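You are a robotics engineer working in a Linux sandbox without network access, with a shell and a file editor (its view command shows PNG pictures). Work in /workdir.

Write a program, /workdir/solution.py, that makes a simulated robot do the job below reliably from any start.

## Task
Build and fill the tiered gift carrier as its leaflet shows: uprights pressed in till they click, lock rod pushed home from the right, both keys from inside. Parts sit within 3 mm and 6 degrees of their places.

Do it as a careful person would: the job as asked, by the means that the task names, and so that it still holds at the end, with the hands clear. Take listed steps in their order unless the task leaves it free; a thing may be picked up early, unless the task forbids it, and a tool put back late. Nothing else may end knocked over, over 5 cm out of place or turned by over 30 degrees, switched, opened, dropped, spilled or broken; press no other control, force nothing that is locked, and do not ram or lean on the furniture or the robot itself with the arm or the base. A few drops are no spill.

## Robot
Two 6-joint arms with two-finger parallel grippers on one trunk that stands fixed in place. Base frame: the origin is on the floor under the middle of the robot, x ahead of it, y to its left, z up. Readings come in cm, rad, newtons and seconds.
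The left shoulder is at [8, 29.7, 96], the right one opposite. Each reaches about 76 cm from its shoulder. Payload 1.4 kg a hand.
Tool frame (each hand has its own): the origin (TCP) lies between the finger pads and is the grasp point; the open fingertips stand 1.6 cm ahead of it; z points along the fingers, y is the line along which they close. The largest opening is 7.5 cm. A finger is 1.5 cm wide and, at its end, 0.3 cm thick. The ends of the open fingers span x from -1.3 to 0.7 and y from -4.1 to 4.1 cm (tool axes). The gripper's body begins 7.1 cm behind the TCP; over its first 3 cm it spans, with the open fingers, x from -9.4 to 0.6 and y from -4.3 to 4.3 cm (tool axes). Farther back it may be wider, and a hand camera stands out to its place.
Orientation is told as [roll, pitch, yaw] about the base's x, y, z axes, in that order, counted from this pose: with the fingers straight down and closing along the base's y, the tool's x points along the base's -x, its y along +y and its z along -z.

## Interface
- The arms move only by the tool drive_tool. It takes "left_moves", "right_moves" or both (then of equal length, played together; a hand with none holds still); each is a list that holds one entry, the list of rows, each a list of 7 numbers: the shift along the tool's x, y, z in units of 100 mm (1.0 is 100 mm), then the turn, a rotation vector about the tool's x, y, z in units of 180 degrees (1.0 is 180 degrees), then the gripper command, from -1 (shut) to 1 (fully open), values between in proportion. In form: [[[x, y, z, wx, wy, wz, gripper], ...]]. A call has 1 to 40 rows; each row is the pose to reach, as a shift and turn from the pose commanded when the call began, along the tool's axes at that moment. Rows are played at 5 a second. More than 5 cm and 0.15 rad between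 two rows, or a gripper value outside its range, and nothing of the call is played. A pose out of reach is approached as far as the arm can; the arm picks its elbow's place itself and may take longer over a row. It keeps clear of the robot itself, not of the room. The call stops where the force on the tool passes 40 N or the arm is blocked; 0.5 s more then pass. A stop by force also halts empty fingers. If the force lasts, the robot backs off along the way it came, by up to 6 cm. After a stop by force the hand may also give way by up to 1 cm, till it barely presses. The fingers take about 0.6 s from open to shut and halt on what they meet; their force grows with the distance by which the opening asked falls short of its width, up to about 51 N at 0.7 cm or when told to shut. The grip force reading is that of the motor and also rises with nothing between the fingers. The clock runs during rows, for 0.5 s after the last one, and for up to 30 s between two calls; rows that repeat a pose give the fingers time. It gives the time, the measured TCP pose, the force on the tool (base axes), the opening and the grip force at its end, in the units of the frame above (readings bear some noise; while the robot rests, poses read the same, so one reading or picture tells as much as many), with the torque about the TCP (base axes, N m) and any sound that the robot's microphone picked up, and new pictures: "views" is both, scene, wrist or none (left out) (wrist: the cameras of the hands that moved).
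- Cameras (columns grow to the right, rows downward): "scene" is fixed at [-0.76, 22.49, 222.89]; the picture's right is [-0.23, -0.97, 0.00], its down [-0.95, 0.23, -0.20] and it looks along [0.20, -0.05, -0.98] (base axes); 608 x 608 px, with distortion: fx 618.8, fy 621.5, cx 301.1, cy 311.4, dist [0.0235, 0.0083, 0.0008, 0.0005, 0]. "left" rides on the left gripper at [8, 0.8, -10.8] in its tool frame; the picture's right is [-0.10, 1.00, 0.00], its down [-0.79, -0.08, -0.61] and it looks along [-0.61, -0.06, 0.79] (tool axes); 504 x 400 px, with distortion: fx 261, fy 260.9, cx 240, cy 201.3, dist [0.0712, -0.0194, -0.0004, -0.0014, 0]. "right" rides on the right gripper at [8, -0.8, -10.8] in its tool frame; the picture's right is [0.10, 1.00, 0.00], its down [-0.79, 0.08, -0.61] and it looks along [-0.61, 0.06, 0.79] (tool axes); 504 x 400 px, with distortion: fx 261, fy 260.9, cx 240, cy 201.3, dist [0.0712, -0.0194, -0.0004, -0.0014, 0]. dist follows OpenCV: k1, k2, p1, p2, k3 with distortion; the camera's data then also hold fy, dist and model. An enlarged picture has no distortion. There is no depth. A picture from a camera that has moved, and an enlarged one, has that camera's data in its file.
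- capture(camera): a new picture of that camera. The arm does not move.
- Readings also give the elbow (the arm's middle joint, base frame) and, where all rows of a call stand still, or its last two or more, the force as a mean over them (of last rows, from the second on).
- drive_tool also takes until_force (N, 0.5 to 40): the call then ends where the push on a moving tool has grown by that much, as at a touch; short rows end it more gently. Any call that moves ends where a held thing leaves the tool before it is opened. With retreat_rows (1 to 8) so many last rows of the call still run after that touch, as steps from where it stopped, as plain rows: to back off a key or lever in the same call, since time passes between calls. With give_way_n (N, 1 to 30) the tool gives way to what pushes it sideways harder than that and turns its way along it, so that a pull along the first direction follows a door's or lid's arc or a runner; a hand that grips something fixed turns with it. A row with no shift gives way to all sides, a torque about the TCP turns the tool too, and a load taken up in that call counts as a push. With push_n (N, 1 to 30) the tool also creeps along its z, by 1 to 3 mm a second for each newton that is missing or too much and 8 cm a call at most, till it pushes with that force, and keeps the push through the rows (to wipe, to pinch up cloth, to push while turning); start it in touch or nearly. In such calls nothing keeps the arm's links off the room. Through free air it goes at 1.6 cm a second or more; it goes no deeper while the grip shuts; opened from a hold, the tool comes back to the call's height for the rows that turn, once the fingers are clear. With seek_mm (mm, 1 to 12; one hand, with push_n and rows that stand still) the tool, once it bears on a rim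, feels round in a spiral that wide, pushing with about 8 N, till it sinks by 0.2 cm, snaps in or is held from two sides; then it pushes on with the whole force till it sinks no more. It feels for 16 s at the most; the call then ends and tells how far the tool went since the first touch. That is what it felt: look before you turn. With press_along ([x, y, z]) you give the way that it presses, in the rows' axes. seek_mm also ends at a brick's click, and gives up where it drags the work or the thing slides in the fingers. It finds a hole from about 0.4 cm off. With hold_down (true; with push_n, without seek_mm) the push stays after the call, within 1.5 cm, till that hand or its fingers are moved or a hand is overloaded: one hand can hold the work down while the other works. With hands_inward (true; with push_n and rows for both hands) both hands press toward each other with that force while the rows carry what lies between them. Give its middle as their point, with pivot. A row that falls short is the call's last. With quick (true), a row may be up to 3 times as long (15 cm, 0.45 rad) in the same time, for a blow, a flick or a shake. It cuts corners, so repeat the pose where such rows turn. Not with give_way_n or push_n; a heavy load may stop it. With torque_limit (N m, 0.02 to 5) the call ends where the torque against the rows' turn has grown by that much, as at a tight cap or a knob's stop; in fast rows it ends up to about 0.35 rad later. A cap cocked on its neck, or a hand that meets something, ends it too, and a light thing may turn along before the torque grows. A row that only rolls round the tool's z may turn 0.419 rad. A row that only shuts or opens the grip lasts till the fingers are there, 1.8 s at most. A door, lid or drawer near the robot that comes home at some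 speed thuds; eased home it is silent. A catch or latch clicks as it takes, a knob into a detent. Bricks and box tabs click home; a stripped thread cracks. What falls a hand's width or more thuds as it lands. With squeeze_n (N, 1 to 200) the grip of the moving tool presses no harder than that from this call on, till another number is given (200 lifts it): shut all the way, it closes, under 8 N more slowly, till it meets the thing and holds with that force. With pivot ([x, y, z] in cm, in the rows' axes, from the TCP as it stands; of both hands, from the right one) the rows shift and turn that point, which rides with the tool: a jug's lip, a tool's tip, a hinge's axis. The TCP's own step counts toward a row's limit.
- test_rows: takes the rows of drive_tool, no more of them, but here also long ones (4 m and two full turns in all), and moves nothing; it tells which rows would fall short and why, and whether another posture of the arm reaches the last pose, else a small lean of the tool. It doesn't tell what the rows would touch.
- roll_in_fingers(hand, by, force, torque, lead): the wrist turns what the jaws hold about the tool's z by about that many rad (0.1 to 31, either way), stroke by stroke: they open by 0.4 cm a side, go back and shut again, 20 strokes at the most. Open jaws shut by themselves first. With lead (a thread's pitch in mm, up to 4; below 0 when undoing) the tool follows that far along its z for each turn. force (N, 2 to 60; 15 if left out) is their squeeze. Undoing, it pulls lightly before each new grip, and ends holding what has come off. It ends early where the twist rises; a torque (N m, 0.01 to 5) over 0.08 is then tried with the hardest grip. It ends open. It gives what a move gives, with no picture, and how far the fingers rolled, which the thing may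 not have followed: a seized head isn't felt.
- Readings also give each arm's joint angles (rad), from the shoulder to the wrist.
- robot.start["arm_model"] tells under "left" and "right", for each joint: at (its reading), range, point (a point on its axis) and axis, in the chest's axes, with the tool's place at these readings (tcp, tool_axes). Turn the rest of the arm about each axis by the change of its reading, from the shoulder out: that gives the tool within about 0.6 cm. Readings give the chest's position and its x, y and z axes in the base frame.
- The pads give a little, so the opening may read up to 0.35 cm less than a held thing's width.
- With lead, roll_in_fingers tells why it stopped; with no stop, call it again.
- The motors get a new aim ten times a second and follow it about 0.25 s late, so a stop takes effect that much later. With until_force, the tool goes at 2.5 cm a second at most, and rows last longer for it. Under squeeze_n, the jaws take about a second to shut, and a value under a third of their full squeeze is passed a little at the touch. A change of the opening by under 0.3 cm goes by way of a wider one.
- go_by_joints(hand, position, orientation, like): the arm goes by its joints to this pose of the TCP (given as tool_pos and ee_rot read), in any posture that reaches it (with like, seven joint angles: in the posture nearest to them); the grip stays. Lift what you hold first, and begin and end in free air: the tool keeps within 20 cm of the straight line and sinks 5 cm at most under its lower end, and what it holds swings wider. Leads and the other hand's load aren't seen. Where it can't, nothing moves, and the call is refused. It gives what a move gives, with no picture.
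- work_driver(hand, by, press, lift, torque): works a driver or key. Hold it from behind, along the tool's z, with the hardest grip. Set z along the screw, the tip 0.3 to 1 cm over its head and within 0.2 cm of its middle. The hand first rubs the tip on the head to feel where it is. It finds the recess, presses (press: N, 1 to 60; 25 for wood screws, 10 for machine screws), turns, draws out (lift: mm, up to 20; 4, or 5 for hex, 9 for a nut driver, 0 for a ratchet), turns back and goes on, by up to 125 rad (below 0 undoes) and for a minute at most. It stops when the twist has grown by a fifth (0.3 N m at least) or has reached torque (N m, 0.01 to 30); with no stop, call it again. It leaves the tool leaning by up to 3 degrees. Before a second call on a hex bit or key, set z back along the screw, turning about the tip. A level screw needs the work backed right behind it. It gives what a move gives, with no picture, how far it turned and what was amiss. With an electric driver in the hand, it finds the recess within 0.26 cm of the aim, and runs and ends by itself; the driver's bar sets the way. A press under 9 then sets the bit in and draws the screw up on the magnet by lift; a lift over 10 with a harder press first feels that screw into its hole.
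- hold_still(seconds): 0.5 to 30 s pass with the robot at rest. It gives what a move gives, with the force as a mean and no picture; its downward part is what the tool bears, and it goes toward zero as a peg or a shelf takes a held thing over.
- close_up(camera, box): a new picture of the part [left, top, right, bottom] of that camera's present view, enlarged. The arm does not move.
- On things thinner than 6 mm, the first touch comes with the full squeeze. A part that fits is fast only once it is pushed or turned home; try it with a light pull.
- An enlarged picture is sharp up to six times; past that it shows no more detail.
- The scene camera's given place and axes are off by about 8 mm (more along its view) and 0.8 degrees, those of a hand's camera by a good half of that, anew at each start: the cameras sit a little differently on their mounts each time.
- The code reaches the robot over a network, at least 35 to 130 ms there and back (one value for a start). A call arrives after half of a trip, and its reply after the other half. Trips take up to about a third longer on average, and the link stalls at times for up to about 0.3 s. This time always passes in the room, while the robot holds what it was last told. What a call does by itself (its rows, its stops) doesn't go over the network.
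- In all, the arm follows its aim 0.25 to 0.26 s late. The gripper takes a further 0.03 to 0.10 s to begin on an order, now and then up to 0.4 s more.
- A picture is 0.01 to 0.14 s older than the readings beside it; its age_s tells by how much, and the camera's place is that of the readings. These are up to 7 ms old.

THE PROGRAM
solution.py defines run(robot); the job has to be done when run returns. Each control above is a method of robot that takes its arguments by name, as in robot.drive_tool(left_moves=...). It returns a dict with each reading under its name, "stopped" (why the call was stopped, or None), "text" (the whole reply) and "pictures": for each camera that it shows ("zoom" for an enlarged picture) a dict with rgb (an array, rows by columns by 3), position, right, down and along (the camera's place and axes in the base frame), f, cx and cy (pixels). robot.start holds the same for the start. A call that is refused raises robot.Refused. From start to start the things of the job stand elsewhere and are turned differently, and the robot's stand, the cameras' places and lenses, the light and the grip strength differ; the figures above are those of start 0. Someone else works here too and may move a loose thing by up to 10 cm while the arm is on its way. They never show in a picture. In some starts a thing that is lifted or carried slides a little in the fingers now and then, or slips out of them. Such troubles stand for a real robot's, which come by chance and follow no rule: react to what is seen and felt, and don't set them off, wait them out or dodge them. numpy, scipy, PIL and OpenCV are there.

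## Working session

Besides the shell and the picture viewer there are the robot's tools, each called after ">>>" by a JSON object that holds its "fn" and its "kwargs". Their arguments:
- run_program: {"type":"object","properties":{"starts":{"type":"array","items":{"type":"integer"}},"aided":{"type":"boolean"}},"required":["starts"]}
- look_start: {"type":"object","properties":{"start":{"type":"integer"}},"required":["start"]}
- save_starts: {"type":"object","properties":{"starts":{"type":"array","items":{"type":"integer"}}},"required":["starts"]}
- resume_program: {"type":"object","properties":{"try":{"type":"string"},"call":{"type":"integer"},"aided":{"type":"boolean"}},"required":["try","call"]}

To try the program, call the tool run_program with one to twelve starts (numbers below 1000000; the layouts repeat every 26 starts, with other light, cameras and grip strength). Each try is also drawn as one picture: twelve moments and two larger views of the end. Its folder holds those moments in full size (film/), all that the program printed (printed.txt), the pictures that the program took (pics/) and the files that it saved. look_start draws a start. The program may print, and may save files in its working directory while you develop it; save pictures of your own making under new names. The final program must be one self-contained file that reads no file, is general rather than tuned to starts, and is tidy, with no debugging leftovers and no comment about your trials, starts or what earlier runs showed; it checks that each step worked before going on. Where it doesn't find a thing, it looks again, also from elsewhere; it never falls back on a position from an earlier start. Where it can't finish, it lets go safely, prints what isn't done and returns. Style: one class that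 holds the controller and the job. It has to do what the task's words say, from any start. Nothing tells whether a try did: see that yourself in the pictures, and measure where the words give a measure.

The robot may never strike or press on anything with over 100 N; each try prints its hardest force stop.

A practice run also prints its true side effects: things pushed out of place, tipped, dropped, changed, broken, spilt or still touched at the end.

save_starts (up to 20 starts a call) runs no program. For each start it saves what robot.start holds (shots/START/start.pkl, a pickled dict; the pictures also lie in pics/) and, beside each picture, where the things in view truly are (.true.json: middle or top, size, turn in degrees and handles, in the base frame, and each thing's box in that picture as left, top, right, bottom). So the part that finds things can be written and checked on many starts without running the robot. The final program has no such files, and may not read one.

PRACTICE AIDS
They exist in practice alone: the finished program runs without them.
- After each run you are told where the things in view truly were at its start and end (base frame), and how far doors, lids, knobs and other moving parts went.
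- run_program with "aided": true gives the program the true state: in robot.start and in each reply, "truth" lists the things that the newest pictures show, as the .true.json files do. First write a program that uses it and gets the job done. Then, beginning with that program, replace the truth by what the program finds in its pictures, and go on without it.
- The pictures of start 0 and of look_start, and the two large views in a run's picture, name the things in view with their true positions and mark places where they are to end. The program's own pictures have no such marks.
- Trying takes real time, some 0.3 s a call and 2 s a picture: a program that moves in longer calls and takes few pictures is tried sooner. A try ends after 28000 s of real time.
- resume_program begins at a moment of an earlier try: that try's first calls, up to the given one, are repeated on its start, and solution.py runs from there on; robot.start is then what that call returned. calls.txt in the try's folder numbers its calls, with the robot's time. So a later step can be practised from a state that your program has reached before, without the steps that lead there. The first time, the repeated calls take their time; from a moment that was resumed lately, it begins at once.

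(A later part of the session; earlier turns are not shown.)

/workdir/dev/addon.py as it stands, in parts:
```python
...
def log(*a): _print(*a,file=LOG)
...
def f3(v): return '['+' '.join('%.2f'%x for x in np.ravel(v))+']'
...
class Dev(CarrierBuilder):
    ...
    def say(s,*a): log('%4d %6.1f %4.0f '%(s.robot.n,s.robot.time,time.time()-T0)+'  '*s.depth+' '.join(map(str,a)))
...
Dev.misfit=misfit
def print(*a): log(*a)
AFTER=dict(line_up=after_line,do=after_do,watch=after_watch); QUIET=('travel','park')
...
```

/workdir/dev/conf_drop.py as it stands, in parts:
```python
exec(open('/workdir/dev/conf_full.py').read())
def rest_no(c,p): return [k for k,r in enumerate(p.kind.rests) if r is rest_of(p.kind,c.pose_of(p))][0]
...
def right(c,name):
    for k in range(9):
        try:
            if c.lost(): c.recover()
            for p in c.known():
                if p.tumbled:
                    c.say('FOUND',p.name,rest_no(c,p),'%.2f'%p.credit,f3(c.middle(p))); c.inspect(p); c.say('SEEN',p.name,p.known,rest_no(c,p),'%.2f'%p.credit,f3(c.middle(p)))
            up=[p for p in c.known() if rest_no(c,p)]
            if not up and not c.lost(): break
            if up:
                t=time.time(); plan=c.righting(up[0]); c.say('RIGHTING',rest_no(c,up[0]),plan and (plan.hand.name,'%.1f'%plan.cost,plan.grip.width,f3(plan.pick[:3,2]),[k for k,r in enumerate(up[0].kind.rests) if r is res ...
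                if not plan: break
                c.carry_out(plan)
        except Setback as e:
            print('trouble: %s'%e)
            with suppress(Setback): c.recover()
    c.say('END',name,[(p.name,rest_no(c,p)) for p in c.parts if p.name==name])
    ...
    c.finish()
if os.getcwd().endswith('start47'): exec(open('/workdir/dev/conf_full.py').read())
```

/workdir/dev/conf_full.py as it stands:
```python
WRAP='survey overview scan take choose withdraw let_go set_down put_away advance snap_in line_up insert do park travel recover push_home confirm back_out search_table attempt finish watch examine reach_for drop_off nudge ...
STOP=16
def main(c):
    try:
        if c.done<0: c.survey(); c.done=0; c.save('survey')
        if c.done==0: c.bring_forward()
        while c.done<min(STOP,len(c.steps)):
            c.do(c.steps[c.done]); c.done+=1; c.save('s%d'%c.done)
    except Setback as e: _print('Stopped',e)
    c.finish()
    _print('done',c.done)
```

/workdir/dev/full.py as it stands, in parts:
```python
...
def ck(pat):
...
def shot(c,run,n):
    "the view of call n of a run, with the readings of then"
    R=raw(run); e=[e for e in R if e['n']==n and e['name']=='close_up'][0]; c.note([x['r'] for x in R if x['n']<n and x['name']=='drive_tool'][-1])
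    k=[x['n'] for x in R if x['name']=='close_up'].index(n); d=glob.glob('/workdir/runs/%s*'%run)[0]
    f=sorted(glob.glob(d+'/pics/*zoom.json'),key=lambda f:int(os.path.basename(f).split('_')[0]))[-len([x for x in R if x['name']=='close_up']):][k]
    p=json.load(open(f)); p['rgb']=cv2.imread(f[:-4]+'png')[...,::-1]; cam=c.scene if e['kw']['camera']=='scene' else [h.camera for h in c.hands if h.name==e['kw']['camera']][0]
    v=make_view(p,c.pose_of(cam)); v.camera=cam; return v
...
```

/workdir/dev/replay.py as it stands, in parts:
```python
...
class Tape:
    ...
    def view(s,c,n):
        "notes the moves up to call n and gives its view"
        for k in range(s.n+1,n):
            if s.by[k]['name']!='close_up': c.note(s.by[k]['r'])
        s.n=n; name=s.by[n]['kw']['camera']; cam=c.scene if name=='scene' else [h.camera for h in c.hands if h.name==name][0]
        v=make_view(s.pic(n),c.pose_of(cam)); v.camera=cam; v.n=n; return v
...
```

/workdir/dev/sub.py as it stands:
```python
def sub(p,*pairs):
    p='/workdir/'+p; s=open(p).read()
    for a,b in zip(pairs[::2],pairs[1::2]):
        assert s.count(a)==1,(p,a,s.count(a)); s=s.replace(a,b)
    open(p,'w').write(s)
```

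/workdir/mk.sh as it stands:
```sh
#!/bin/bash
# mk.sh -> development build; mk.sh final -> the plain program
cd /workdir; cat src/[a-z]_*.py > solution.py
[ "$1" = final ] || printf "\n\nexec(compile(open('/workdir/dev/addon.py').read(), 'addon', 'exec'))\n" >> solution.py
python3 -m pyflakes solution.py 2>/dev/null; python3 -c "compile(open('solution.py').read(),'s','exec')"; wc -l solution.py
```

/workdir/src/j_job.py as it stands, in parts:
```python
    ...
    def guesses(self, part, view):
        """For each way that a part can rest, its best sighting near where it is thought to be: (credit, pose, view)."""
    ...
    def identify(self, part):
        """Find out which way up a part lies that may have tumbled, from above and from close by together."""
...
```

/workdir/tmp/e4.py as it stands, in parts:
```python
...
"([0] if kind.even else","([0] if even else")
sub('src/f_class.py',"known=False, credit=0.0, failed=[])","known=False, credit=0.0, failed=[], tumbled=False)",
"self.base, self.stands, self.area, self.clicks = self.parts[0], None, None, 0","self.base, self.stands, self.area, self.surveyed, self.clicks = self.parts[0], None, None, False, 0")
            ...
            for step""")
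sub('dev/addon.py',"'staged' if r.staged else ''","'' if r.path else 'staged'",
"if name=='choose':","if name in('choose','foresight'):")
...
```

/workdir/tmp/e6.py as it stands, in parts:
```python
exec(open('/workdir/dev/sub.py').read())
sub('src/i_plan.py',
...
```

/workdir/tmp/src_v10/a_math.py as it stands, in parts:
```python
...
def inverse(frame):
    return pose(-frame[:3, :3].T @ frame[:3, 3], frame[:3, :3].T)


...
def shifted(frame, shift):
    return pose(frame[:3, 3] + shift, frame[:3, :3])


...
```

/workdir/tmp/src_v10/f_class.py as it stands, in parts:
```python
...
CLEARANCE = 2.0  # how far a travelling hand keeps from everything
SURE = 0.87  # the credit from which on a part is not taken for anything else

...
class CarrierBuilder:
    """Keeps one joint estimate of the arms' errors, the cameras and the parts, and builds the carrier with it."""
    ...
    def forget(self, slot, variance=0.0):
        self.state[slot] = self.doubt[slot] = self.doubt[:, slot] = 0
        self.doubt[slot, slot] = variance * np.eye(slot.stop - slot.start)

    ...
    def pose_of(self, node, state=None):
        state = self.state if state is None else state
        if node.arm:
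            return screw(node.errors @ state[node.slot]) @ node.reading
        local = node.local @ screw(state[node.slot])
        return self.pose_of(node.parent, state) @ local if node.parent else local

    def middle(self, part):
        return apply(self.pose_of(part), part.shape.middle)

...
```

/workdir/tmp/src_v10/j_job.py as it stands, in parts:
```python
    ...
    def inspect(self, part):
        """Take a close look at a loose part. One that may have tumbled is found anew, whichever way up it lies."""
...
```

```bash
cd /workdir && python3 - <<'E'
exec(open('dev/sub.py').read())
sub('src/f_class.py',"SURE = 0.87 ","FAINT = 0.6  # the credit up to which a sighting is passed over\nSURE = 0.87 ")
sub('dev/conf_drop.py',"c.inspect(p)","c.identify(p)","if os.getcwd().endswith('start47')","if int(os.getcwd().split('start')[-1]) not in DROPS","PLAN=[(","DROPS=(46,)\nPLAN=[(")
sub('dev/conf_full.py',"nudge inspect","nudge identify close_view")
s=open('dev/addon.py').read()
s=s.replace("def print(*a): log(*a)","""def guesses(s,part,view):
    r=CarrierBuilder.guesses(s,part,view); s.say('GUESS',part.name,view.camera.name,f3([g[0] for g in r])); return r
Dev.guesses=guesses
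def print(*a): log(*a)""")
open('dev/addon.py','w').write(s)
E
cat > tmp/t5.py <<'E'
exec(open('/workdir/dev/replay.py').read())
import sys,time
def test(run,ckn,n,name,spot):
    c=ck('/workdir/runs/%s/ck_%s*'%(run,ckn)); v=shot(c,run,n)
    p=min([p for p in c.parts if p.name==name and (name!='finger' or p.colours==['white'])],key=lambda p:np.linalg.norm(c.middle(p)[:2]-spot))
    p.known=True; F=c.pose_of(p); p.local=inverse(c.pose_of(c.table))@shifted(F,np.r_[spot-c.middle(p)[:2],0]); p.parent=c.table; c.forget(p.slot)
    t=time.time(); print(run,n,v.camera.name,np.round([g[0] for g in c.guesses(p,v)],2),'%.1fs'%(time.time()-t))
import os
print([f for f in os.listdir('/workdir/runs/037_start43') if f.startswith('ck')])
test('037_start43','0150',184,'finger',np.array([37.2,-36.2]))
test('037_start43','0150',230,'finger',np.array([38.5,-37]))
test('037_start43','0150',242,'finger',np.array([38.5,-37]))
test('037_start43','0150',291,'finger',np.array([44.4,-39.5]))
E
OMP_NUM_THREADS=1 python3 tmp/t5.py
```

```text
['ck_0375_d6.pkl', 'ck_0347_d5.pkl', 'ck_0320_d4.pkl', 'ck_0398_d7.pkl', 'ck_0292_d3.pkl', 'ck_0150_d2.pkl', 'ck_0066_d1.pkl', 'ck_0039_survey.pkl']
037_start43 184 right [0.63 0.6  0.6  0.6 ] 1.5s
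037_start43 230 right [0.6 0.6 0.6 0.6] 2.9s
037_start43 242 right [0.63 0.6  0.6  0.81] 2.4s
037_start43 291 right [0.78 0.6  0.6  0.7 ] 2.0s
```

```bash
cd /workdir && cp dev/conf_drop.py dev/conf.py && ./mk.sh
```

```text
2200 solution.py
```

>>> {"fn": "run_program", "kwargs": {"starts": [46,66,73,74,71,67,68,65]}}

```text
start 46: the program ran to its end; ended at 1217 s after 450 calls; force stops 0; side effects: none; picture: runs/038_start46/film.png
truly, at the start (base frame, cm): carrier base middle [41.0, -3.3, 75.2], turned -94.0 degrees; round-welled tray middle [37.2, 23.7, 76.2], turned -93.0 degrees; slotted tray middle [39.8, -25.0, 76.2], turned -91.0 degrees; little tea tin middle [49.8, 34.3, 75.3], turned -11.0 degrees; little tea tin middle [27.0, 44.3, 75.3], turned -51.0 degrees; little tea tin middle [45.2, 45.4, 75.3], turned -106.0 degrees; little tea tin middle [40.3, 38.1, 75.3], turned -120.0 degrees; wrapped tea finger middle [39.0, -38.9, 75.1], turned -95.0 degrees; wrapped tea finger middle [42.7, -46.8, 75.1], turned 155.0 degrees; carrier lid middle [52.6, 21.1, 75.7], turned -90.0 degrees; lock rod middle [52.5, -32.0, 74.5], turned -73.0 degrees; carrier handle bar middle [54.4, -2.0, 74.6], turned -94.0 degrees; brass handle key middle [25.4, -29.3, 74.8], turned -84.0 degrees; brass handle key middle [25.1, -34.1, 74.8], turned -30.0 degrees; carrier upright middle [26.9, 12.1, 74.6], turned -94.0 degrees; carrier upright middle [28.6, -13.7, 74.6], turned -89.0 degrees
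truly, at the end (base frame, cm): carrier base middle [41.0, -3.3, 75.2], turned -94.0 degrees; round-welled tray middle [37.2, 23.7, 76.2], turned -93.0 degrees; slotted tray middle [42.2, -23.2, 76.3], turned -91.0 degrees; little tea tin middle [49.8, 34.3, 75.3], turned -11.0 degrees; little tea tin middle [33.9, 42.6, 75.3], turned 63.0 degrees; little tea tin middle [45.2, 45.4, 75.3], turned -106.0 degrees; little tea tin middle [38.1, 35.0, 75.3], turned -106.0 degrees; wrapped tea finger middle [47.7, -37.7, 75.1], turned 39.0 degrees; wrapped tea finger middle [39.0, -38.9, 75.1], turned -95.0 degrees; wrapped tea finger middle [28.0, -36.9, 75.1], turned 144.0 degrees; carrier lid middle [52.6, 21.1, 75.7], turned -90.0 degrees; lock rod middle [52.5, -32.0, 74.5], turned -73.0 degrees; carrier handle bar middle [54.4, -2.0, 74.6], turned -94.0 degrees; brass handle key middle [50.7, 44.3, 74.8], turned 146.0 degrees; brass handle key middle [31.6, -28.7, 74.8], turned 96.0 degrees; carrier upright middle [26.9, 12.1, 74.6], turned -94.0 degrees

start 66: the program ran to its end; ended at 1278 s after 807 calls; force stops 0; side effects: none; picture: runs/038_start66/film.png
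truly, at the start (base frame, cm): carrier base middle [41.2, 5.0, 75.2], turned -92.0 degrees; round-welled tray middle [37.3, 29.7, 76.2], turned -94.0 degrees; slotted tray middle [40.4, -15.8, 76.2], turned -91.0 degrees; little tea tin middle [28.0, 43.8, 75.3], turned -117.0 degrees; little tea tin middle [41.5, 47.0, 75.3], turned 73.0 degrees; little tea tin middle [53.4, 50.6, 75.3], turned -75.0 degrees; little tea tin middle [53.7, 42.4, 75.3], turned -102.0 degrees; wrapped tea finger middle [34.5, -45.6, 75.1], turned 109.0 degrees; wrapped tea finger middle [50.4, -19.2, 75.1], turned -177.0 degrees; wrapped tea finger middle [50.0, -45.8, 75.1], turned -44.0 degrees; carrier lid middle [52.1, 27.4, 75.7], turned -89.0 degrees; lock rod middle [54.7, -23.9, 74.5], turned -88.0 degrees; carrier handle bar middle [55.2, 3.2, 74.6], turned -84.0 degrees; brass handle key middle [25.7, -25.8, 74.8], turned -110.0 degrees; brass handle key middle [46.2, -33.3, 74.8], turned -24.0 degrees; carrier upright middle [25.5, 16.1, 74.6], turned -88.0 degrees
truly, at the end (base frame, cm): carrier base middle [41.2, 5.0, 75.2], turned -92.0 degrees; round-welled tray middle [41.2, 5.0, 78.1], turned -92.0 degrees; slotted tray middle [41.3, 5.1, 82.0], turned -92.0 degrees; little tea tin middle [43.9, 8.5, 78.1], turned 116.0 degrees; little tea tin middle [43.7, 1.4, 78.1], turned 25.0 degrees; little tea tin middle [38.7, 8.6, 78.1], turned -100.0 degrees; wrapped tea finger middle [41.3, 5.1, 81.8], turned 88.0 degrees; carrier lid middle [41.3, 5.1, 85.3], turned -92.0 degrees; lock rod middle [41.2, 4.4, 85.8], turned -92.0 degrees; carrier handle bar middle [41.2, 5.0, 91.2], turned -92.0 degrees; brass handle key middle [40.9, -3.5, 92.6], turned -89.0 degrees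; brass handle key middle [41.5, 13.6, 92.6], turned 89.0 degrees; carrier upright middle [41.5, 13.7, 84.0], turned -91.0 degrees; carrier upright middle [40.9, -3.7, 84.0], turned 88.0 degrees
done 16

start 73: the program ran to its end; ended at 1775 s after 1089 calls; force stops 0; side effects: none; picture: runs/038_start73/film.png
truly, at the start (base frame, cm): carrier base middle [55.0, 8.5, 75.2], turned -87.0 degrees; round-welled tray middle [53.5, 31.0, 76.2], turned -87.0 degrees; slotted tray middle [54.8, -14.5, 76.2], turned 116.0 degrees; little tea tin middle [42.8, 32.4, 75.3], turned -12.0 degrees; little tea tin middle [41.5, 40.5, 75.3], turned 139.0 degrees; little tea tin middle [41.6, 50.3, 75.3], turned 14.0 degrees; little tea tin middle [70.5, 54.0, 75.3], turned 175.0 degrees; wrapped tea finger middle [49.1, -29.4, 75.1], turned -108.0 degrees; wrapped tea finger middle [44.5, -38.6, 75.1], turned -45.0 degrees; wrapped tea finger middle [60.2, -37.1, 75.1], turned 172.0 degrees; carrier lid middle [68.4, 31.4, 75.7], turned -93.0 degrees; lock rod middle [68.5, -13.3, 74.5], turned -88.0 degrees; carrier handle bar middle [68.1, 10.2, 74.6], turned -81.0 degrees; brass handle key middle [40.8, -19.8, 74.8], turned 87.0 degrees; brass handle key middle [40.2, -28.9, 74.8], turned -64.0 degrees; carrier upright middle [42.0, 16.7, 74.6], turned -91.0 degrees
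truly, at the end (base frame, cm): carrier base middle [54.9, 8.5, 75.2], turned -87.0 degrees; round-welled tray middle [54.9, 8.6, 78.1], turned -87.0 degrees; slotted tray middle [55.0, 8.6, 82.0], turned 93.0 degrees; little tea tin middle [57.4, 12.3, 78.1], turned -38.0 degrees; little tea tin middle [52.1, 11.9, 78.1], turned 145.0 degrees; little tea tin middle [57.7, 5.1, 78.1], turned -22.0 degrees; carrier lid middle [54.9, 8.5, 85.3], turned -87.0 degrees; lock rod middle [54.9, 7.9, 85.8], turned -86.0 degrees; carrier handle bar middle [54.8, 8.6, 91.2], turned -87.0 degrees; brass handle key middle [54.4, 17.1, 92.6], turned 93.0 degrees; brass handle key middle [55.4, 0.0, 92.6], turned -83.0 degrees; carrier upright middle [54.3, 17.2, 84.0], turned -88.0 degrees; carrier upright middle [55.4, -0.1, 84.0], turned -87.0 degrees
done 16

start 74: the program ran to its end; ended at 1528 s after 898 calls; force stops 0; side effects: none; picture: runs/038_start74/film.png
truly, at the start (base frame, cm): carrier base middle [43.1, 7.1, 75.2], turned -86.0 degrees; round-welled tray middle [43.1, 33.9, 76.2], turned -92.0 degrees; slotted tray middle [42.5, -14.9, 76.2], turned -94.0 degrees; little tea tin middle [38.4, 56.2, 75.3], turned 122.0 degrees; little tea tin middle [32.0, 43.6, 75.3], turned -85.0 degrees; little tea tin middle [55.6, 55.0, 75.3], turned -19.0 degrees; little tea tin middle [62.1, 47.3, 75.3], turned -81.0 degrees; wrapped tea finger middle [43.8, -43.8, 75.1], turned -96.0 degrees; wrapped tea finger middle [31.0, -35.1, 75.1], turned 17.0 degrees; wrapped tea finger middle [54.9, -19.5, 75.1], turned 5.0 degrees; carrier lid middle [58.6, 30.5, 75.7], turned -80.0 degrees; lock rod middle [60.6, -17.5, 74.5], turned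 -90.0 degrees; carrier handle bar middle [60.9, 7.8, 74.6], turned -96.0 degrees; brass handle key middle [31.7, -17.0, 74.8], turned 129.0 degrees; brass handle key middle [42.0, -32.1, 74.8], turned -60.0 degrees; carrier upright middle [30.3, 22.6, 74.6], turned -95.0 degrees
truly, at the end (base frame, cm): carrier base middle [43.1, 7.2, 75.2], turned -86.0 degrees; round-welled tray middle [43.1, 7.2, 78.1], turned 94.0 degrees; slotted tray middle [43.1, 7.2, 82.0], turned -86.0 degrees; little tea tin middle [45.4, 10.9, 78.1], turned -143.0 degrees; little tea tin middle [45.9, 3.9, 78.1], turned -64.0 degrees; little tea tin middle [40.3, 10.6, 78.1], turned -44.0 degrees; wrapped tea finger middle [43.4, 2.5, 81.8], turned -86.0 degrees; carrier lid middle [43.1, 7.1, 85.3], turned -86.0 degrees; lock rod middle [43.0, 6.6, 85.8], turned -86.0 degrees; carrier handle bar middle [43.0, 7.2, 91.2], turned -86.0 degrees; brass handle key middle [43.7, -1.3, 92.6], turned -86.0 degrees; brass handle key middle [42.4, 15.7, 92.6], turned 94.0 degrees; carrier upright middle [42.5, 15.9, 84.0], turned -87.0 degrees; carrier upright middle [43.7, -1.5, 84.0], turned 94.0 degrees
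done 16

start 71: the program ran to its end; ended at 881 s after 490 calls; force stops 0; side effects: none; picture: runs/038_start71/film.png
truly, at the start (base frame, cm): carrier base middle [44.0, 9.2, 75.2], turned -83.0 degrees; round-welled tray middle [43.0, 30.5, 76.2], turned -90.0 degrees; slotted tray middle [44.4, -13.7, 76.2], turned 3.0 degrees; little tea tin middle [46.8, 44.5, 75.3], turned -167.0 degrees; little tea tin middle [36.5, 47.2, 75.3], turned -145.0 degrees; little tea tin middle [52.1, 51.7, 75.3], turned 49.0 degrees; little tea tin middle [61.3, 50.6, 75.3], turned 165.0 degrees; wrapped tea finger middle [42.4, -34.3, 75.1], turned 0.0 degrees; wrapped tea finger middle [56.6, -38.9, 75.1], turned -67.0 degrees; wrapped tea finger middle [52.6, -26.4, 75.1], turned 88.0 degrees; carrier lid middle [59.2, 33.0, 75.7], turned -95.0 degrees; lock rod middle [61.4, -17.5, 74.5], turned -93.0 degrees; carrier handle bar middle [59.4, 7.6, 74.6], turned -82.0 degrees; brass handle key middle [34.7, -25.4, 74.8], turned 42.0 degrees; brass handle key middle [42.7, -24.8, 74.8], turned 160.0 degrees; carrier upright middle [31.2, 19.2, 74.6], turned -83.0 degrees
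truly, at the end (base frame, cm): carrier base middle [43.7, 9.6, 75.2], turned -83.0 degrees; round-welled tray middle [43.8, 9.7, 78.1], turned 98.0 degrees; slotted tray middle [43.8, 9.6, 82.0], turned 98.0 degrees; little tea tin middle [45.9, 13.5, 78.1], turned 134.0 degrees; little tea tin middle [46.9, 6.4, 78.1], turned 131.0 degrees; little tea tin middle [40.8, 12.9, 78.1], turned 24.0 degrees; wrapped tea finger middle [44.6, 5.0, 82.2], turned 98.0 degrees; wrapped tea finger middle [56.6, -38.9, 75.1], turned -67.0 degrees; wrapped tea finger middle [43.2, 14.1, 81.8], turned 98.0 degrees; carrier lid middle [59.2, 33.0, 75.7], turned -95.0 degrees; lock rod middle [61.4, -17.5, 74.5], turned -93.0 degrees; carrier handle bar middle [59.4, 7.6, 74.6], turned -82.0 degrees; brass handle key middle [34.7, -25.4, 74.8], turned 42.0 degrees; brass handle key middle [42.7, -24.8, 74.8], turned 160.0 degrees; carrier upright middle [42.6, 18.2, 84.0], turned -84.0 degrees; carrier upright middle [44.9, 1.0, 84.0], turned 97.0 degrees
Stopped the right tea finger could not be fitted
done 9

start 67: the program ran to its end; ended at 1380 s after 868 calls; force stops 0; side effects: none; picture: runs/038_start67/film.png
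truly, at the start (base frame, cm): carrier base middle [39.7, 3.1, 75.2], turned -81.0 degrees; round-welled tray middle [38.0, 25.5, 76.2], turned -90.0 degrees; slotted tray middle [36.9, -18.4, 76.2], turned -91.0 degrees; little tea tin middle [51.5, 42.3, 75.3], turned 174.0 degrees; little tea tin middle [32.4, 48.1, 75.3], turned -77.0 degrees; little tea tin middle [41.9, 38.6, 75.3], turned -24.0 degrees; little tea tin middle [54.0, 50.6, 75.3], turned 32.0 degrees; wrapped tea finger middle [35.4, -42.7, 75.1], turned -122.0 degrees; wrapped tea finger middle [48.4, -40.5, 75.1], turned -131.0 degrees; wrapped tea finger middle [46.4, -23.5, 75.1], turned -175.0 degrees; carrier lid middle [53.3, 26.0, 75.7], turned -95.0 degrees; lock rod middle [57.6, -14.5, 74.5], turned -90.0 degrees; carrier handle bar middle [52.5, 5.2, 74.6], turned -93.0 degrees; brass handle key middle [27.1, -33.5, 74.8], turned 121.0 degrees; brass handle key middle [26.2, -26.8, 74.8], turned 121.0 degrees; carrier upright middle [25.5, 12.3, 74.6], turned -91.0 degrees
truly, at the end (base frame, cm): carrier base middle [39.4, 3.8, 75.2], turned -80.0 degrees; round-welled tray middle [39.4, 3.8, 78.1], turned -80.0 degrees; slotted tray middle [39.4, 3.8, 82.0], turned -80.0 degrees; little tea tin middle [41.3, 7.8, 78.1], turned -58.0 degrees; little tea tin middle [42.5, 0.8, 78.1], turned -20.0 degrees; little tea tin middle [36.2, 6.8, 78.1], turned 4.0 degrees; little tea tin middle [37.5, -0.1, 78.1], turned 15.0 degrees; carrier lid middle [39.4, 3.7, 85.3], turned -80.0 degrees; lock rod middle [39.4, 3.1, 85.8], turned -79.0 degrees; carrier handle bar middle [39.4, 3.7, 91.2], turned -80.0 degrees; brass handle key middle [40.9, -4.7, 92.6], turned -80.0 degrees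; brass handle key middle [37.9, 12.2, 92.6], turned 100.0 degrees; carrier upright middle [37.8, 12.3, 84.0], turned -80.0 degrees; carrier upright middle [40.9, -4.8, 84.0], turned 100.0 degrees
done 16

start 68: the program ran to its end; ended at 1960 s after 1071 calls; force stops 0; side effects: none; picture: runs/038_start68/film.png
truly, at the start (base frame, cm): carrier base middle [38.9, 5.9, 75.2], turned -89.0 degrees; round-welled tray middle [38.7, 34.4, 76.2], turned -92.0 degrees; slotted tray middle [38.0, -14.5, 76.2], turned -90.0 degrees; little tea tin middle [48.4, 53.9, 75.3], turned 104.0 degrees; little tea tin middle [26.1, 41.7, 75.3], turned -13.0 degrees; little tea tin middle [58.9, 50.5, 75.3], turned -71.0 degrees; little tea tin middle [40.1, 50.0, 75.3], turned -138.0 degrees; wrapped tea finger middle [47.9, -37.8, 75.1], turned -89.0 degrees; wrapped tea finger middle [44.3, -26.0, 75.1], turned 92.0 degrees; wrapped tea finger middle [29.5, -31.2, 75.1], turned 73.0 degrees; carrier lid middle [54.9, 30.3, 75.7], turned -89.0 degrees; lock rod middle [53.5, -19.7, 74.5], turned -94.0 degrees; carrier handle bar middle [51.3, 8.1, 74.6], turned -86.0 degrees; brass handle key middle [23.7, -14.9, 74.8], turned -82.0 degrees; brass handle key middle [25.5, -21.8, 74.8], turned 109.0 degrees; carrier upright middle [26.6, 21.3, 74.6], turned -90.0 degrees
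truly, at the end (base frame, cm): carrier base middle [38.9, 5.9, 75.2], turned -89.0 degrees; round-welled tray middle [38.9, 5.8, 78.1], turned 91.0 degrees; slotted tray middle [38.9, 5.8, 82.0], turned -89.0 degrees; little tea tin middle [36.4, 2.3, 78.1], turned 80.0 degrees; little tea tin middle [41.6, 2.4, 78.1], turned -50.0 degrees; little tea tin middle [36.3, 9.3, 78.1], turned -76.0 degrees; little tea tin middle [41.4, 9.5, 78.1], turned -30.0 degrees; carrier lid middle [38.9, 5.9, 85.3], turned -88.0 degrees; lock rod middle [38.9, 5.2, 85.8], turned -88.0 degrees; carrier handle bar middle [38.9, 5.9, 91.2], turned -89.0 degrees; brass handle key middle [38.7, 14.4, 92.6], turned 90.0 degrees; brass handle key middle [39.1, -2.7, 92.6], turned -88.0 degrees; carrier upright middle [38.7, 14.5, 84.0], turned -89.0 degrees; carrier upright middle [39.1, -2.8, 84.0], turned 92.0 degrees
done 16

start 65: the program ran to its end; ended at 1574 s after 931 calls; force stops 0; side effects: none; picture: runs/038_start65/film.png
truly, at the start (base frame, cm): carrier base middle [48.3, 4.1, 75.2], turned -95.0 degrees; round-welled tray middle [48.2, 25.5, 76.2], turned -91.0 degrees; slotted tray middle [48.0, -18.1, 76.2], turned -95.0 degrees; little tea tin middle [46.1, 37.6, 75.3], turned -1.0 degrees; little tea tin middle [56.0, 50.2, 75.3], turned 59.0 degrees; little tea tin middle [53.8, 42.2, 75.3], turned 39.0 degrees; little tea tin middle [38.9, 43.5, 75.3], turned -130.0 degrees; wrapped tea finger middle [54.1, -48.4, 75.1], turned -87.0 degrees; wrapped tea finger middle [48.8, -37.6, 75.1], turned 103.0 degrees; wrapped tea finger middle [37.9, -40.2, 75.1], turned -111.0 degrees; carrier lid middle [63.1, 28.2, 75.7], turned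 -89.0 degrees; lock rod middle [66.0, -16.1, 74.5], turned -84.0 degrees; carrier handle bar middle [62.8, 7.8, 74.6], turned 96.0 degrees; brass handle key middle [33.4, -29.1, 74.8], turned -82.0 degrees; brass handle key middle [46.7, -31.7, 74.8], turned -108.0 degrees; carrier upright middle [35.5, 13.2, 74.6], turned -87.0 degrees
truly, at the end (base frame, cm): carrier base middle [48.3, 4.2, 75.2], turned -95.0 degrees; round-welled tray middle [48.3, 4.3, 78.1], turned -96.0 degrees; slotted tray middle [48.3, 4.2, 82.0], turned -96.0 degrees; little tea tin middle [45.4, 1.0, 78.1], turned -9.0 degrees; little tea tin middle [46.1, 8.1, 78.1], turned 26.0 degrees; little tea tin middle [50.5, 0.5, 78.1], turned 4.0 degrees; little tea tin middle [51.2, 7.5, 78.1], turned -100.0 degrees; carrier lid middle [48.4, 4.2, 85.3], turned -96.0 degrees; lock rod middle [48.3, 3.6, 85.8], turned -95.0 degrees; carrier handle bar middle [48.3, 4.3, 91.2], turned 85.0 degrees; brass handle key middle [47.5, -4.2, 92.6], turned -95.0 degrees; brass handle key middle [49.0, 12.7, 92.6], turned 80.0 degrees; carrier upright middle [49.1, 12.9, 84.0], turned -96.0 degrees; carrier upright middle [47.4, -4.4, 84.0], turned 85.0 degrees
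done 16
```

```bash
cd /workdir; for r in runs/038*; do echo "== $r"; grep -E "^[a-z].*: " $r/log.txt | cut -c1-110 | uniq -c; done; grep -E "FOUND|SEEN|RIGHTING|END|GUESS" runs/038_start46/log.txt | cut -c1-130
```

```text
== runs/038_start46
      1 trouble: stopped in row 15 (right hand): the held thing left the tool; the commanded pose is now the measured 
== runs/038_start65
      1 left upright: something has been moved
      1 right tea finger: something has been moved
== runs/038_start66
== runs/038_start67
      1 left key: the arm does not reach
== runs/038_start68
      1 right tea finger: stopped in row 4 (right hand): the held thing left the tool; the commanded pose is now the m
      1 right tea finger: stopped in row 4 (left hand): the held thing left the tool; the commanded pose is now the me
      3 middle tea finger: it does not sit in its place
      1 left key: stopped in row 13 (right hand): the held thing left the tool; the commanded pose is now the measured
== runs/038_start71
      1 right tea finger: the arm does not reach
      3 right tea finger: the way is not free
      4 right tea finger: the arm does not reach
== runs/038_start73
      1 bringing the bar forward: something has been moved
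      1 right upright: stopped in row 15 (right hand): the held thing left the tool; the commanded pose is now the mea
      2 round-welled tray: something has been moved
      1 round-welled tray: the jaws have not closed on it as they should
      1 front left tin: stopped in row 10 (left hand): the held thing left the tool; the commanded pose is now the mea
      1 right tea finger: stopped in row 11 (right hand): the held thing left the tool; the commanded pose is now the 
== runs/038_start74
      1 right upright: it has slipped from the jaws
      1 handle bar: stopped in row 13 (right hand): the held thing left the tool; the commanded pose is now the measur
 110  384.8  523 FOUND key 3 0.77 [26.52 -32.23 75.47]
 111  384.8  547   GUESS key scene [0.60 0.60 0.60 0.97 0.60]
 114  432.9  572   GUESS key right [0.60 0.60 0.60 0.82 0.60]
 114  432.9  574 SEEN key True 3 1.00 [26.55 -32.22 75.42]
 114  432.9  578 RIGHTING 3 ('right', '7.1', 1.4, '[0.04 -0.26 -0.97]', [3]) 5s
 135  471.4  625 RIGHTING 3 ('right', '3.9', 1.4, '[0.69 0.17 -0.71]', [0]) 2s
 155  503.2  659 FOUND key 0 1.00 [29.35 -33.62 74.54]
 159  515.5  684   GUESS key scene [0.97 0.60 0.61 0.60 0.79]
 163  533.1  708   GUESS key right [0.83 0.61 0.60 0.60 0.63]
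 163  533.1  709 SEEN key True 0 1.00 [29.36 -33.49 74.53]
 163  533.1  709 END key [('key', 0), ('key', 0)]
 188  583.5  784 FOUND tin 0 0.98 [32.89 43.67 75.01]
 189  583.5  788   GUESS tin scene [0.99 0.60 0.88]
 192  602.0  796   GUESS tin left [0.87 0.60 0.73]
 192  602.0  797 SEEN tin True 0 1.00 [32.86 43.74 75.06]
 192  602.0  797 END tin [('tin', 0), ('tin', 0), ('tin', 0), ('tin', 0)]
 218  649.5  867 FOUND finger 0 0.98 [48.88 -36.47 74.90]
 219  649.5  875   GUESS finger scene [0.94 0.60 0.60 0.84]
 222  672.7  886   GUESS finger right [0.93 0.60 0.60 0.83]
 222  672.7  887 SEEN finger True 0 1.00 [48.85 -36.46 74.90]
 222  672.7  887 END finger [('finger', 0), ('finger', 0), ('finger', 0)]
 248  719.6  965 FOUND key 1 0.93 [28.64 -36.83 74.52]
 249  719.6  983   GUESS key scene [0.60 0.84 0.60 0.60 0.60]
 252  753.5 1001   GUESS key right [0.65 0.87 0.60 0.60 0.62]
 252  753.5 1002 SEEN key True 1 1.00 [28.62 -36.81 74.52]
 252  753.5 1007 RIGHTING 1 ('right', '16.0', 1.6, '[-0.26 0.03 -0.97]', [1]) 5s
 275  795.1 1087 FOUND key 0 0.98 [32.44 -27.96 74.62]
 276  795.1 1107   GUESS key scene [0.91 0.60 0.60 0.60 0.74]
 280  833.9 1121   GUESS key right [0.81 0.62 0.60 0.60 0.67]
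 280  833.9 1122 SEEN key True 0 1.00 [32.43 -27.93 74.62]
 280  833.9 1122 END key [('key', 0), ('key', 0)]
 306  879.2 1168 FOUND tin 0 0.93 [37.23 36.21 75.07]
 307  879.2 1172   GUESS tin scene [0.90 0.60 0.75]
 310  892.6 1177   GUESS tin left [0.87 0.60 0.70]
 310  892.6 1177 SEEN tin True 0 1.00 [37.19 36.16 75.07]
 310  892.6 1177 END tin [('tin', 0), ('tin', 0), ('tin', 0), ('tin', 0)]
 335  938.8 1234 FOUND finger 0 0.82 [29.01 -36.25 74.91]
 336  938.8 1238   GUESS finger scene [0.60 0.60 0.60 0.60]
 339  958.0 1246   GUESS finger right [0.92 0.60 0.60 0.83]
 339  958.0 1247 SEEN finger True 0 1.00 [29.02 -36.30 74.91]
 339  958.0 1247 END finger [('finger', 0), ('finger', 0), ('finger', 0)]
 363 1000.6 1318 FOUND key 4 0.97 [28.53 -28.27 74.60]
 364 1000.6 1336   GUESS key scene [0.85 0.60 0.60 0.60 0.98]
 367 1041.5 1356   GUESS key right [0.61 0.60 0.60 0.60 0.89]
 367 1041.5 1356 SEEN key True 4 1.00 [28.49 -28.30 74.60]
 367 1041.5 1359 RIGHTING 4 ('right', '15.5', 1.4, '[0.24 -0.44 -0.87]', [3]) 3s
 389 1091.0 1403 RIGHTING 3 ('left', '7.1', 1.6, '[0.19 -0.17 -0.97]', [3]) 1s
 419 1154.2 1458 RIGHTING 3 ('left', '3.9', 1.4, '[0.30 -0.40 -0.87]', [0]) 1s
 440 1184.0 1486 FOUND key 0 1.00 [49.70 45.85 74.65]
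 443 1192.3 1495   GUESS key scene [0.79 0.60 0.60 0.60 0.61]
 447 1205.0 1506   GUESS key left [0.84 0.70 0.60 0.60 0.60]
 447 1205.0 1506 SEEN key True 0 1.00 [49.79 45.77 74.66]
 447 1205.0 1506 END key [('key', 0), ('key', 0)]
```

```bash
cd /workdir && awk '/>do right tea finger/{f=1} f' runs/038_start71/log.txt | cut -c1-250 | head -90
```

```text
 428  775.0 1004 >do right tea finger
 428  775.0 1004   >attempt right tea finger
 428  775.0 1004     >choose right tea finger 
 428  775.0 1006     plan ('right', 'cost 3.34', '', 'w', 2.97, 'z', '[0.00 -0.41 -0.91]')
 428  775.0 1006     >take finger
 428  775.0 1006       >reach_for finger
 428  775.0 1006         >park left
 428  775.0 1006         >travel right [42.49 -29.74 81.51] 
 429  777.4 1007           mv r 1 cmd [0.00 0.00 0.00] got [0.06 -0.01 0.18] lead [0.05 0.12 0.31] F [ 1.6  1.4 -0.1] op 4.01/3.97   
 431  787.6 1015           mv r 37 cmd [1.74 -39.29 -7.30] got [1.90 -39.11 -6.81] lead [-0.11 -0.06 -0.18] F [ 1.4  0.1 -0.5] op 4.01/3.97   
 433  787.6 1019         see right f266 0.4s finger:0.79/76(2.7) finger:0.91/90(2.5) key:0.92/57(2.1) key:0.82/87(2.0)
 433  787.6 1019         see scene f1597 0.1s finger:0.76/44(0.4) finger:0.99/17(0.1) rod:1.00/70(0.0) key:0.94/57(0.0) key:0.93/37(0.0)
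 434  787.6 1025         see right f464 0.0s finger:0.85/123(0.3) finger:0.78/86(0.3) key:0.78/5(0.1) key:0.82/75(0.1)
 435  790.5 1026         mv r 4 cmd [0.11 -1.43 -2.95] got [0.11 -1.36 -2.98] lead [-0.11 -0.13 -0.15] F [0.1 0.5 0.5] op 4.01/3.97   
 436  790.5 1027         see right f421 0.4s finger:0.74/118(0.3) finger:0.74/82(0.3) key:0.58/86(0.3)
 436  790.5 1028         see right f421 0.2s finger:0.73/118(0.3) finger:0.74/82(0.3) key:0.58/86(0.3)
 436  790.5 1028         see right f421 0.1s finger:0.78/119(0.4) finger:0.72/82(0.4) key:0.62/85(0.7)
 437  792.3 1029         mv r 3 cmd [-0.04 -0.87 -1.81] got [-0.06 -0.94 -1.72] lead [-0.08 -0.06 -0.24] F [0.7 0.3 1.3] op 4.01/3.97   
 437  792.3 1029       <reach_for [[-0.    0.91 -0.41 -0.96]
 [ 1.    0.    0.   -0.  ]
 [ 0.   -0.41 -0.91  3.79]
 [ 0.    0.    0.    1.  ]]
 438  793.7 1030       mv r 1 cmd [0.00 0.00 0.00] got [-0.08 -0.07 -0.21] lead [-0.00 0.01 -0.03] F [-1.   0.8  0.6] op 2.94/0.00 squeeze_n  
 439  795.2 1031       mv r 4 cmd [0.02 -0.00 3.02] got [-0.25 -0.03 2.49] lead [0.27 0.03 0.50] F [-0.4  0.7 -0.4] op 2.94/0.00   
 440  795.2 1032       see right f391 0.1s finger:0.81/114(2.0) finger:0.79/85(1.1) key:0.97/20(0.9)
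 440  795.2 1032     >insert finger right tea finger
 440  795.2 1032       >travel right [41.82 5.53 88.75]
 442  806.8 1043         mv r 33 cmd [-0.39 37.60 9.32] got [-0.30 37.63 9.79] lead [0.17 0.01 0.03] F [-2.3 -2.9 -1.9] op 2.94/0.00   
 443  806.8 1045       see right f392 0.8s base:0.98/15(0.3) upright:0.99/21(0.9) upright:0.94/134(0.7) round:0.95/38(0.3) slotted:0.89/391(0.4) finger:0.87/114(0.7) finger:0.96/85(1.1) lid:0.82/69(1.5) rod:1.00/53(0.9)
 443  806.8 1045       >line_up right right tea finger [4.60 0.00 12.01]  
 443  806.8 1045         >watch right 
 444  806.8 1049           see scene f2277 2.0s base:0.91/205(0.7) upright:0.84/79(0.7) round:0.95/85(0.6) slotted:0.97/205(0.7) finger:0.99/96(0.8) bar:0.98/263(0.0)
 445  806.8 1051           see right f323 0.8s base:0.96/130(0.1) upright:0.87/117(0.1) upright:0.96/129(0.1) round:0.86/99(0.1) slotted:0.84/457(0.1) finger:0.85/102(0.2) finger:0.90/91(0.0) lid:0.79/100(0.1) rod:1.00/39(0.1)
 445  806.8 1051       off [0.03 0.35 0.06][0.27 0.01 -0.26] held [-0.99 -0.07 3.58][-112.82 -113.74 24.63]
 445  806.8 1051       >line_up right right tea finger [4.60 0.00 8.31]  
 446  810.2 1052         mv r 2 cmd [0.35 0.04 -3.75] got [0.34 -0.05 -3.95] lead [0.18 0.10 0.22] F [-2.8 -2.1 -1.3] op 2.94/0.00   
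 446  810.2 1052         >watch right 
 447  810.2 1054           see scene f2334 0.2s base:0.91/197(0.0) upright:0.85/80(0.0) round:0.86/78(0.1) slotted:0.97/188(0.0) finger:0.99/83(0.1) bar:0.99/234(0.0)
 448  810.2 1057           see right f325 1.6s base:0.97/183(0.6) upright:0.71/44(0.8) upright:0.94/79(0.6) round:0.79/96(0.6) slotted:0.79/346(0.6) finger:0.68/76(0.0) finger:0.89/71(0.8) lid:0.82/18(1.2) rod:0.83/30(1.2)
 448  810.2 1058           see right f325 1.3s base:0.97/183(0.6) upright:0.71/44(0.8) upright:0.94/79(0.6) round:0.79/96(0.6) slotted:0.79/346(0.6) finger:0.91/78(2.2) finger:0.89/71(0.8) lid:0.82/18(1.2) rod:0.83/30(1.2)
 448  810.2 1058           RETHOUGHT finger
 449  813.2 1060         mv r 1 cmd [0.25 0.10 0.28] got [0.23 0.14 0.46] lead [0.21 0.06 0.04] F [-2.4 -3.4  0.1] op 2.94/0.00   
 449  813.2 1060         >watch right 
 450  813.2 1061           see scene f2334 0.5s base:0.92/208(0.0) upright:0.85/80(0.0) round:0.90/82(0.0) slotted:0.97/188(0.0) finger:0.99/91(0.1) bar:0.99/233(0.0)
 451  813.2 1064           see right f322 2.1s base:0.96/171(0.8) upright:0.78/44(0.7) upright:0.94/89(0.7) round:0.85/96(0.8) slotted:0.80/378(0.7) finger:0.89/87(0.2) finger:0.86/77(0.7) lid:0.85/23(1.0) rod:0.92/33(1.2)
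 451  813.2 1065       off [-0.01 -0.05 0.23][-0.27 -0.25 0.39] held [-0.85 0.01 3.49][-115.06 -114.16 23.70]
 451  813.2 1065       >advance right [42.18 5.59 83.75]    
 452  815.5 1066         mv r 1 cmd [-0.04 -0.02 -0.34] got [0.03 -0.02 -0.11] lead [0.14 0.06 -0.19] F [-0.1  0.2  0.2] op 2.94/0.00   nose[-0.01 0.07 1.42][0.24 0.25 0.21]
 453  816.3 1067         mv r 1 cmd [-0.07 0.01 -0.45] got [-0.05 0.08 -0.41] lead [0.12 -0.01 -0.23] F [ 0.8  1.5 -0.7] op 2.94/0.00   nose[-0.07 0.02 1.00][-0.09 -0.03 0.04]
 454  817.4 1067         mv r 2 cmd [-0.01 -0.06 -0.89] got [0.02 0.00 -0.24] lead [0.09 -0.07 -0.88] F [-0.9  1.3  4.1] op 2.94/0.00   nose[-0.06 0.05 0.77][0.24 0.06 -0.06]
 455  818.2 1068         mv r 1 cmd [-0.03 -0.07 -0.17] got [0.03 -0.07 -0.19] lead [0.03 -0.07 -0.85] F [0.9 2.5 3.1] op 2.94/0.00   nose[0.02 0.07 0.58][0.24 0.06 -0.05]
 456  819.0 1069         mv r 1 cmd [-0.06 0.01 -0.18] got [-0.04 -0.01 -0.19] lead [0.01 -0.05 -0.84] F [-1.1 -1.4  3.4] op 2.94/0.00   nose[0.03 0.03 0.39][0.25 -0.09 -0.07]
 457  819.9 1070         mv r 1 cmd [-0.02 0.02 -0.18] got [0.00 0.01 0.02] lead [-0.02 -0.04 -1.05] F [-0.3 -0.5  3.9] op 2.94/0.00   nose[0.02 0.03 0.41][0.24 -0.09 -0.07]
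 458  824.5 1074         mv r 20 cmd [0.00 0.00 0.00] got [0.10 -0.01 -0.04] lead [-0.12 -0.03 -1.01] F [-1.1  0.2  1.3] op 2.94/0.00   nose[0.05 0.13 0.37][0.31 -0.24 -0.08]
 459  825.3 1075         mv r 1 cmd [-0.12 0.02 -0.02] got [-0.01 0.01 0.00] lead [-0.23 -0.01 -1.02] F [-0.4 -0.3  2.9] op 2.94/0.00   nose[0.04 0.13 0.37][0.42 -0.23 -0.08]
 460  826.2 1076         mv r 1 cmd [0.00 -0.00 0.70] got [-0.10 0.07 0.11] lead [-0.13 -0.08 -0.43] F [1.6 2.2 0.8] op 2.94/0.00   nose[-0.04 0.03 0.48][0.30 -0.19 -0.11]
 460  826.2 1076       <advance True
 460  826.2 1076       >watch right 
 461  826.2 1079         see scene f2352 2.3s base:0.95/201(0.1) upright:0.85/81(0.1) round:0.95/79(0.1) slotted:0.97/179(0.1) finger:0.99/81(0.1) bar:0.99/229(0.0)
 462  826.2 1083         see right f320 2.2s base:0.96/177(1.6) upright:0.78/31(1.7) upright:0.91/69(1.5) round:0.93/93(1.7) slotted:0.84/322(1.6) finger:0.63/74(0.9) finger:0.89/73(1.7) lid:0.38/5(2.0) rod:0.86/34(1.5)
 462  826.2 1085         see right f320 1.5s base:0.96/177(1.6) upright:0.78/31(1.7) upright:0.91/69(1.5) round:0.93/93(1.7) slotted:0.84/322(1.6) finger:0.94/75(2.0) finger:0.89/73(1.7) lid:0.38/5(2.0) rod:0.86/34(1.5)
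 462  826.2 1085         RETHOUGHT finger
 463  830.0 1087       mv r 2 cmd [0.36 0.08 1.52] got [0.01 -0.13 0.37] lead [0.22 0.13 0.72] F [-0.8  0.3 -0.9] op 2.94/0.00   
 463  830.0 1087       >line_up right right tea finger [4.60 0.00 8.31]  
 464  830.9 1087         mv r 1 cmd [0.00 0.13 0.59] got [0.25 0.47 1.62] lead [-0.03 -0.21 -0.31] F [-0.7 -0.1 -1.1] op 2.94/0.00   
 465  832.1 1088         mv r 3 cmd [0.23 0.33 1.94] got [-0.20 -0.08 0.98] lead [0.40 0.19 0.65] F [ 1.1  0.9 -0.5] op 2.94/0.00   
 465  832.1 1088         >watch right 
 466  832.1 1090           see scene f2294 0.7s base:0.93/231(0.1) upright:0.84/80(0.1) round:0.95/94(0.1) slotted:0.96/238(0.1) finger:0.99/116(0.1) bar:0.98/205(0.0)
 467  832.1 1092           see right f318 0.7s base:0.96/174(1.7) upright:0.80/66(2.0) upright:0.93/120(1.4) round:0.92/105(1.8) slotted:0.91/429(1.7) finger:0.76/109(0.4) finger:0.94/98(1.8) lid:0.84/83(2.7) rod:0.91/37(1.7) bar:0.82/6(2.1)
 467  832.1 1093           see right f318 0.6s base:0.96/174(1.7) upright:0.80/66(2.0) upright:0.93/120(1.4) round:0.92/105(1.8) slotted:0.91/429(1.7) finger:0.75/109(0.5) finger:0.94/98(1.8) lid:0.84/83(2.7) rod:0.91/37(1.7) bar:0.82/6(2.1)
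 468  835.2 1094         mv r 1 cmd [-0.16 -0.18 -1.98] got [0.10 0.02 -1.20] lead [0.14 -0.01 -0.13] F [ 1.5  1.1 -1.3] op 2.94/0.00   
 469  836.0 1095         mv r 1 cmd [-0.26 -0.23 -0.78] got [-0.16 -0.34 -1.26] lead [0.04 0.10 0.35] F [ 2.   2.6 -1. ] op 2.94/0.00   
 470  836.9 1096         mv r 1 cmd [-0.07 0.10 0.47] got [-0.07 0.07 0.62] lead [0.05 0.13 0.20] F [-1.1 -2.  -0.1] op 2.94/0.00   
 470  836.9 1096         >watch right 
 471  836.9 1097           see scene f2334 0.3s base:0.93/222(0.0) upright:0.86/80(0.0) round:0.94/91(0.0) slotted:0.96/222(0.0) finger:0.99/109(0.0) bar:0.98/181(0.0)
 472  836.9 1100           see right f316 1.5s base:0.97/204(1.7) upright:0.75/35(1.7) upright:0.90/94(1.5) round:0.95/97(1.7) slotted:0.85/382(1.6) finger:0.72/92(0.1) finger:0.76/96(1.7) lid:0.87/51(2.4) rod:0.95/39(1.9)
 472  836.9 1102           see right f316 2.0s base:0.97/204(1.7) upright:0.75/35(1.7) upright:0.90/94(1.5) round:0.94/97(1.7) slotted:0.85/379(1.6) finger:0.91/93(0.8) finger:0.76/96(1.7) lid:0.87/51(2.4) rod:0.95/39(1.9)
 472  836.9 1102           RETHOUGHT finger
 472  836.9 1102         SETBACK the arm does not reach
 472  836.9 1102       >back_out right right tea finger [4.60 0.00 12.01] 
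 472  836.9 1102         >advance right [42.24 5.51 88.84] 
 473  839.5 1103           mv r 1 cmd [-0.00 -0.01 0.35] got [0.00 0.02 0.39] lead [0.04 0.10 0.16] F [-0.5 -0.7 -0.6] op 2.94/0.00   nose[-0.04 0.00 -3.26][0.11 0.07 -0.08]
 474  840.4 1104           mv r 1 cmd [-0.00 -0.03 0.75] got [-0.10 -0.17 0.36] lead [0.14 0.24 0.54] F [ 0.2  0.7 -1.7] op 2.94/0.00   nose[0.10 -0.12 -2.89][-0.16 -0.09 -0.01]
 475  841.2 1105           mv r 2 cmd [0.10 0.12 1.12] got [0.12 0.11 0.71] lead [0.00 0.00 0.00] F [-0.1 -0.5  0.6] op 2.94/0.00   nose[-0.01 0.01 -2.17][0.44 0.44 0.05]
 475  841.2 1105           SETBACK the arm does not reach
 475  841.2 1105         >let_go right base [44.48 5.23 83.87]
 476  842.5 1105           mv r 1 cmd [0.00 0.00 0.00] got [0.04 0.03 0.16] lead [-0.04 -0.03 -0.16] F [ 0.1 -0.2  0.8] op 3.63/3.67   
 476  842.5 1105           >withdraw right
 477  843.6 1106             mv r 5 cmd [-1.38 0.63 3.70] got [-0.35 0.08 1.10] lead [0.00 0.00 0.00] F [-0.8 -0.3  0.4] op 3.63/3.67   
 477  843.6 1106             SETBACK the arm does not reach
```

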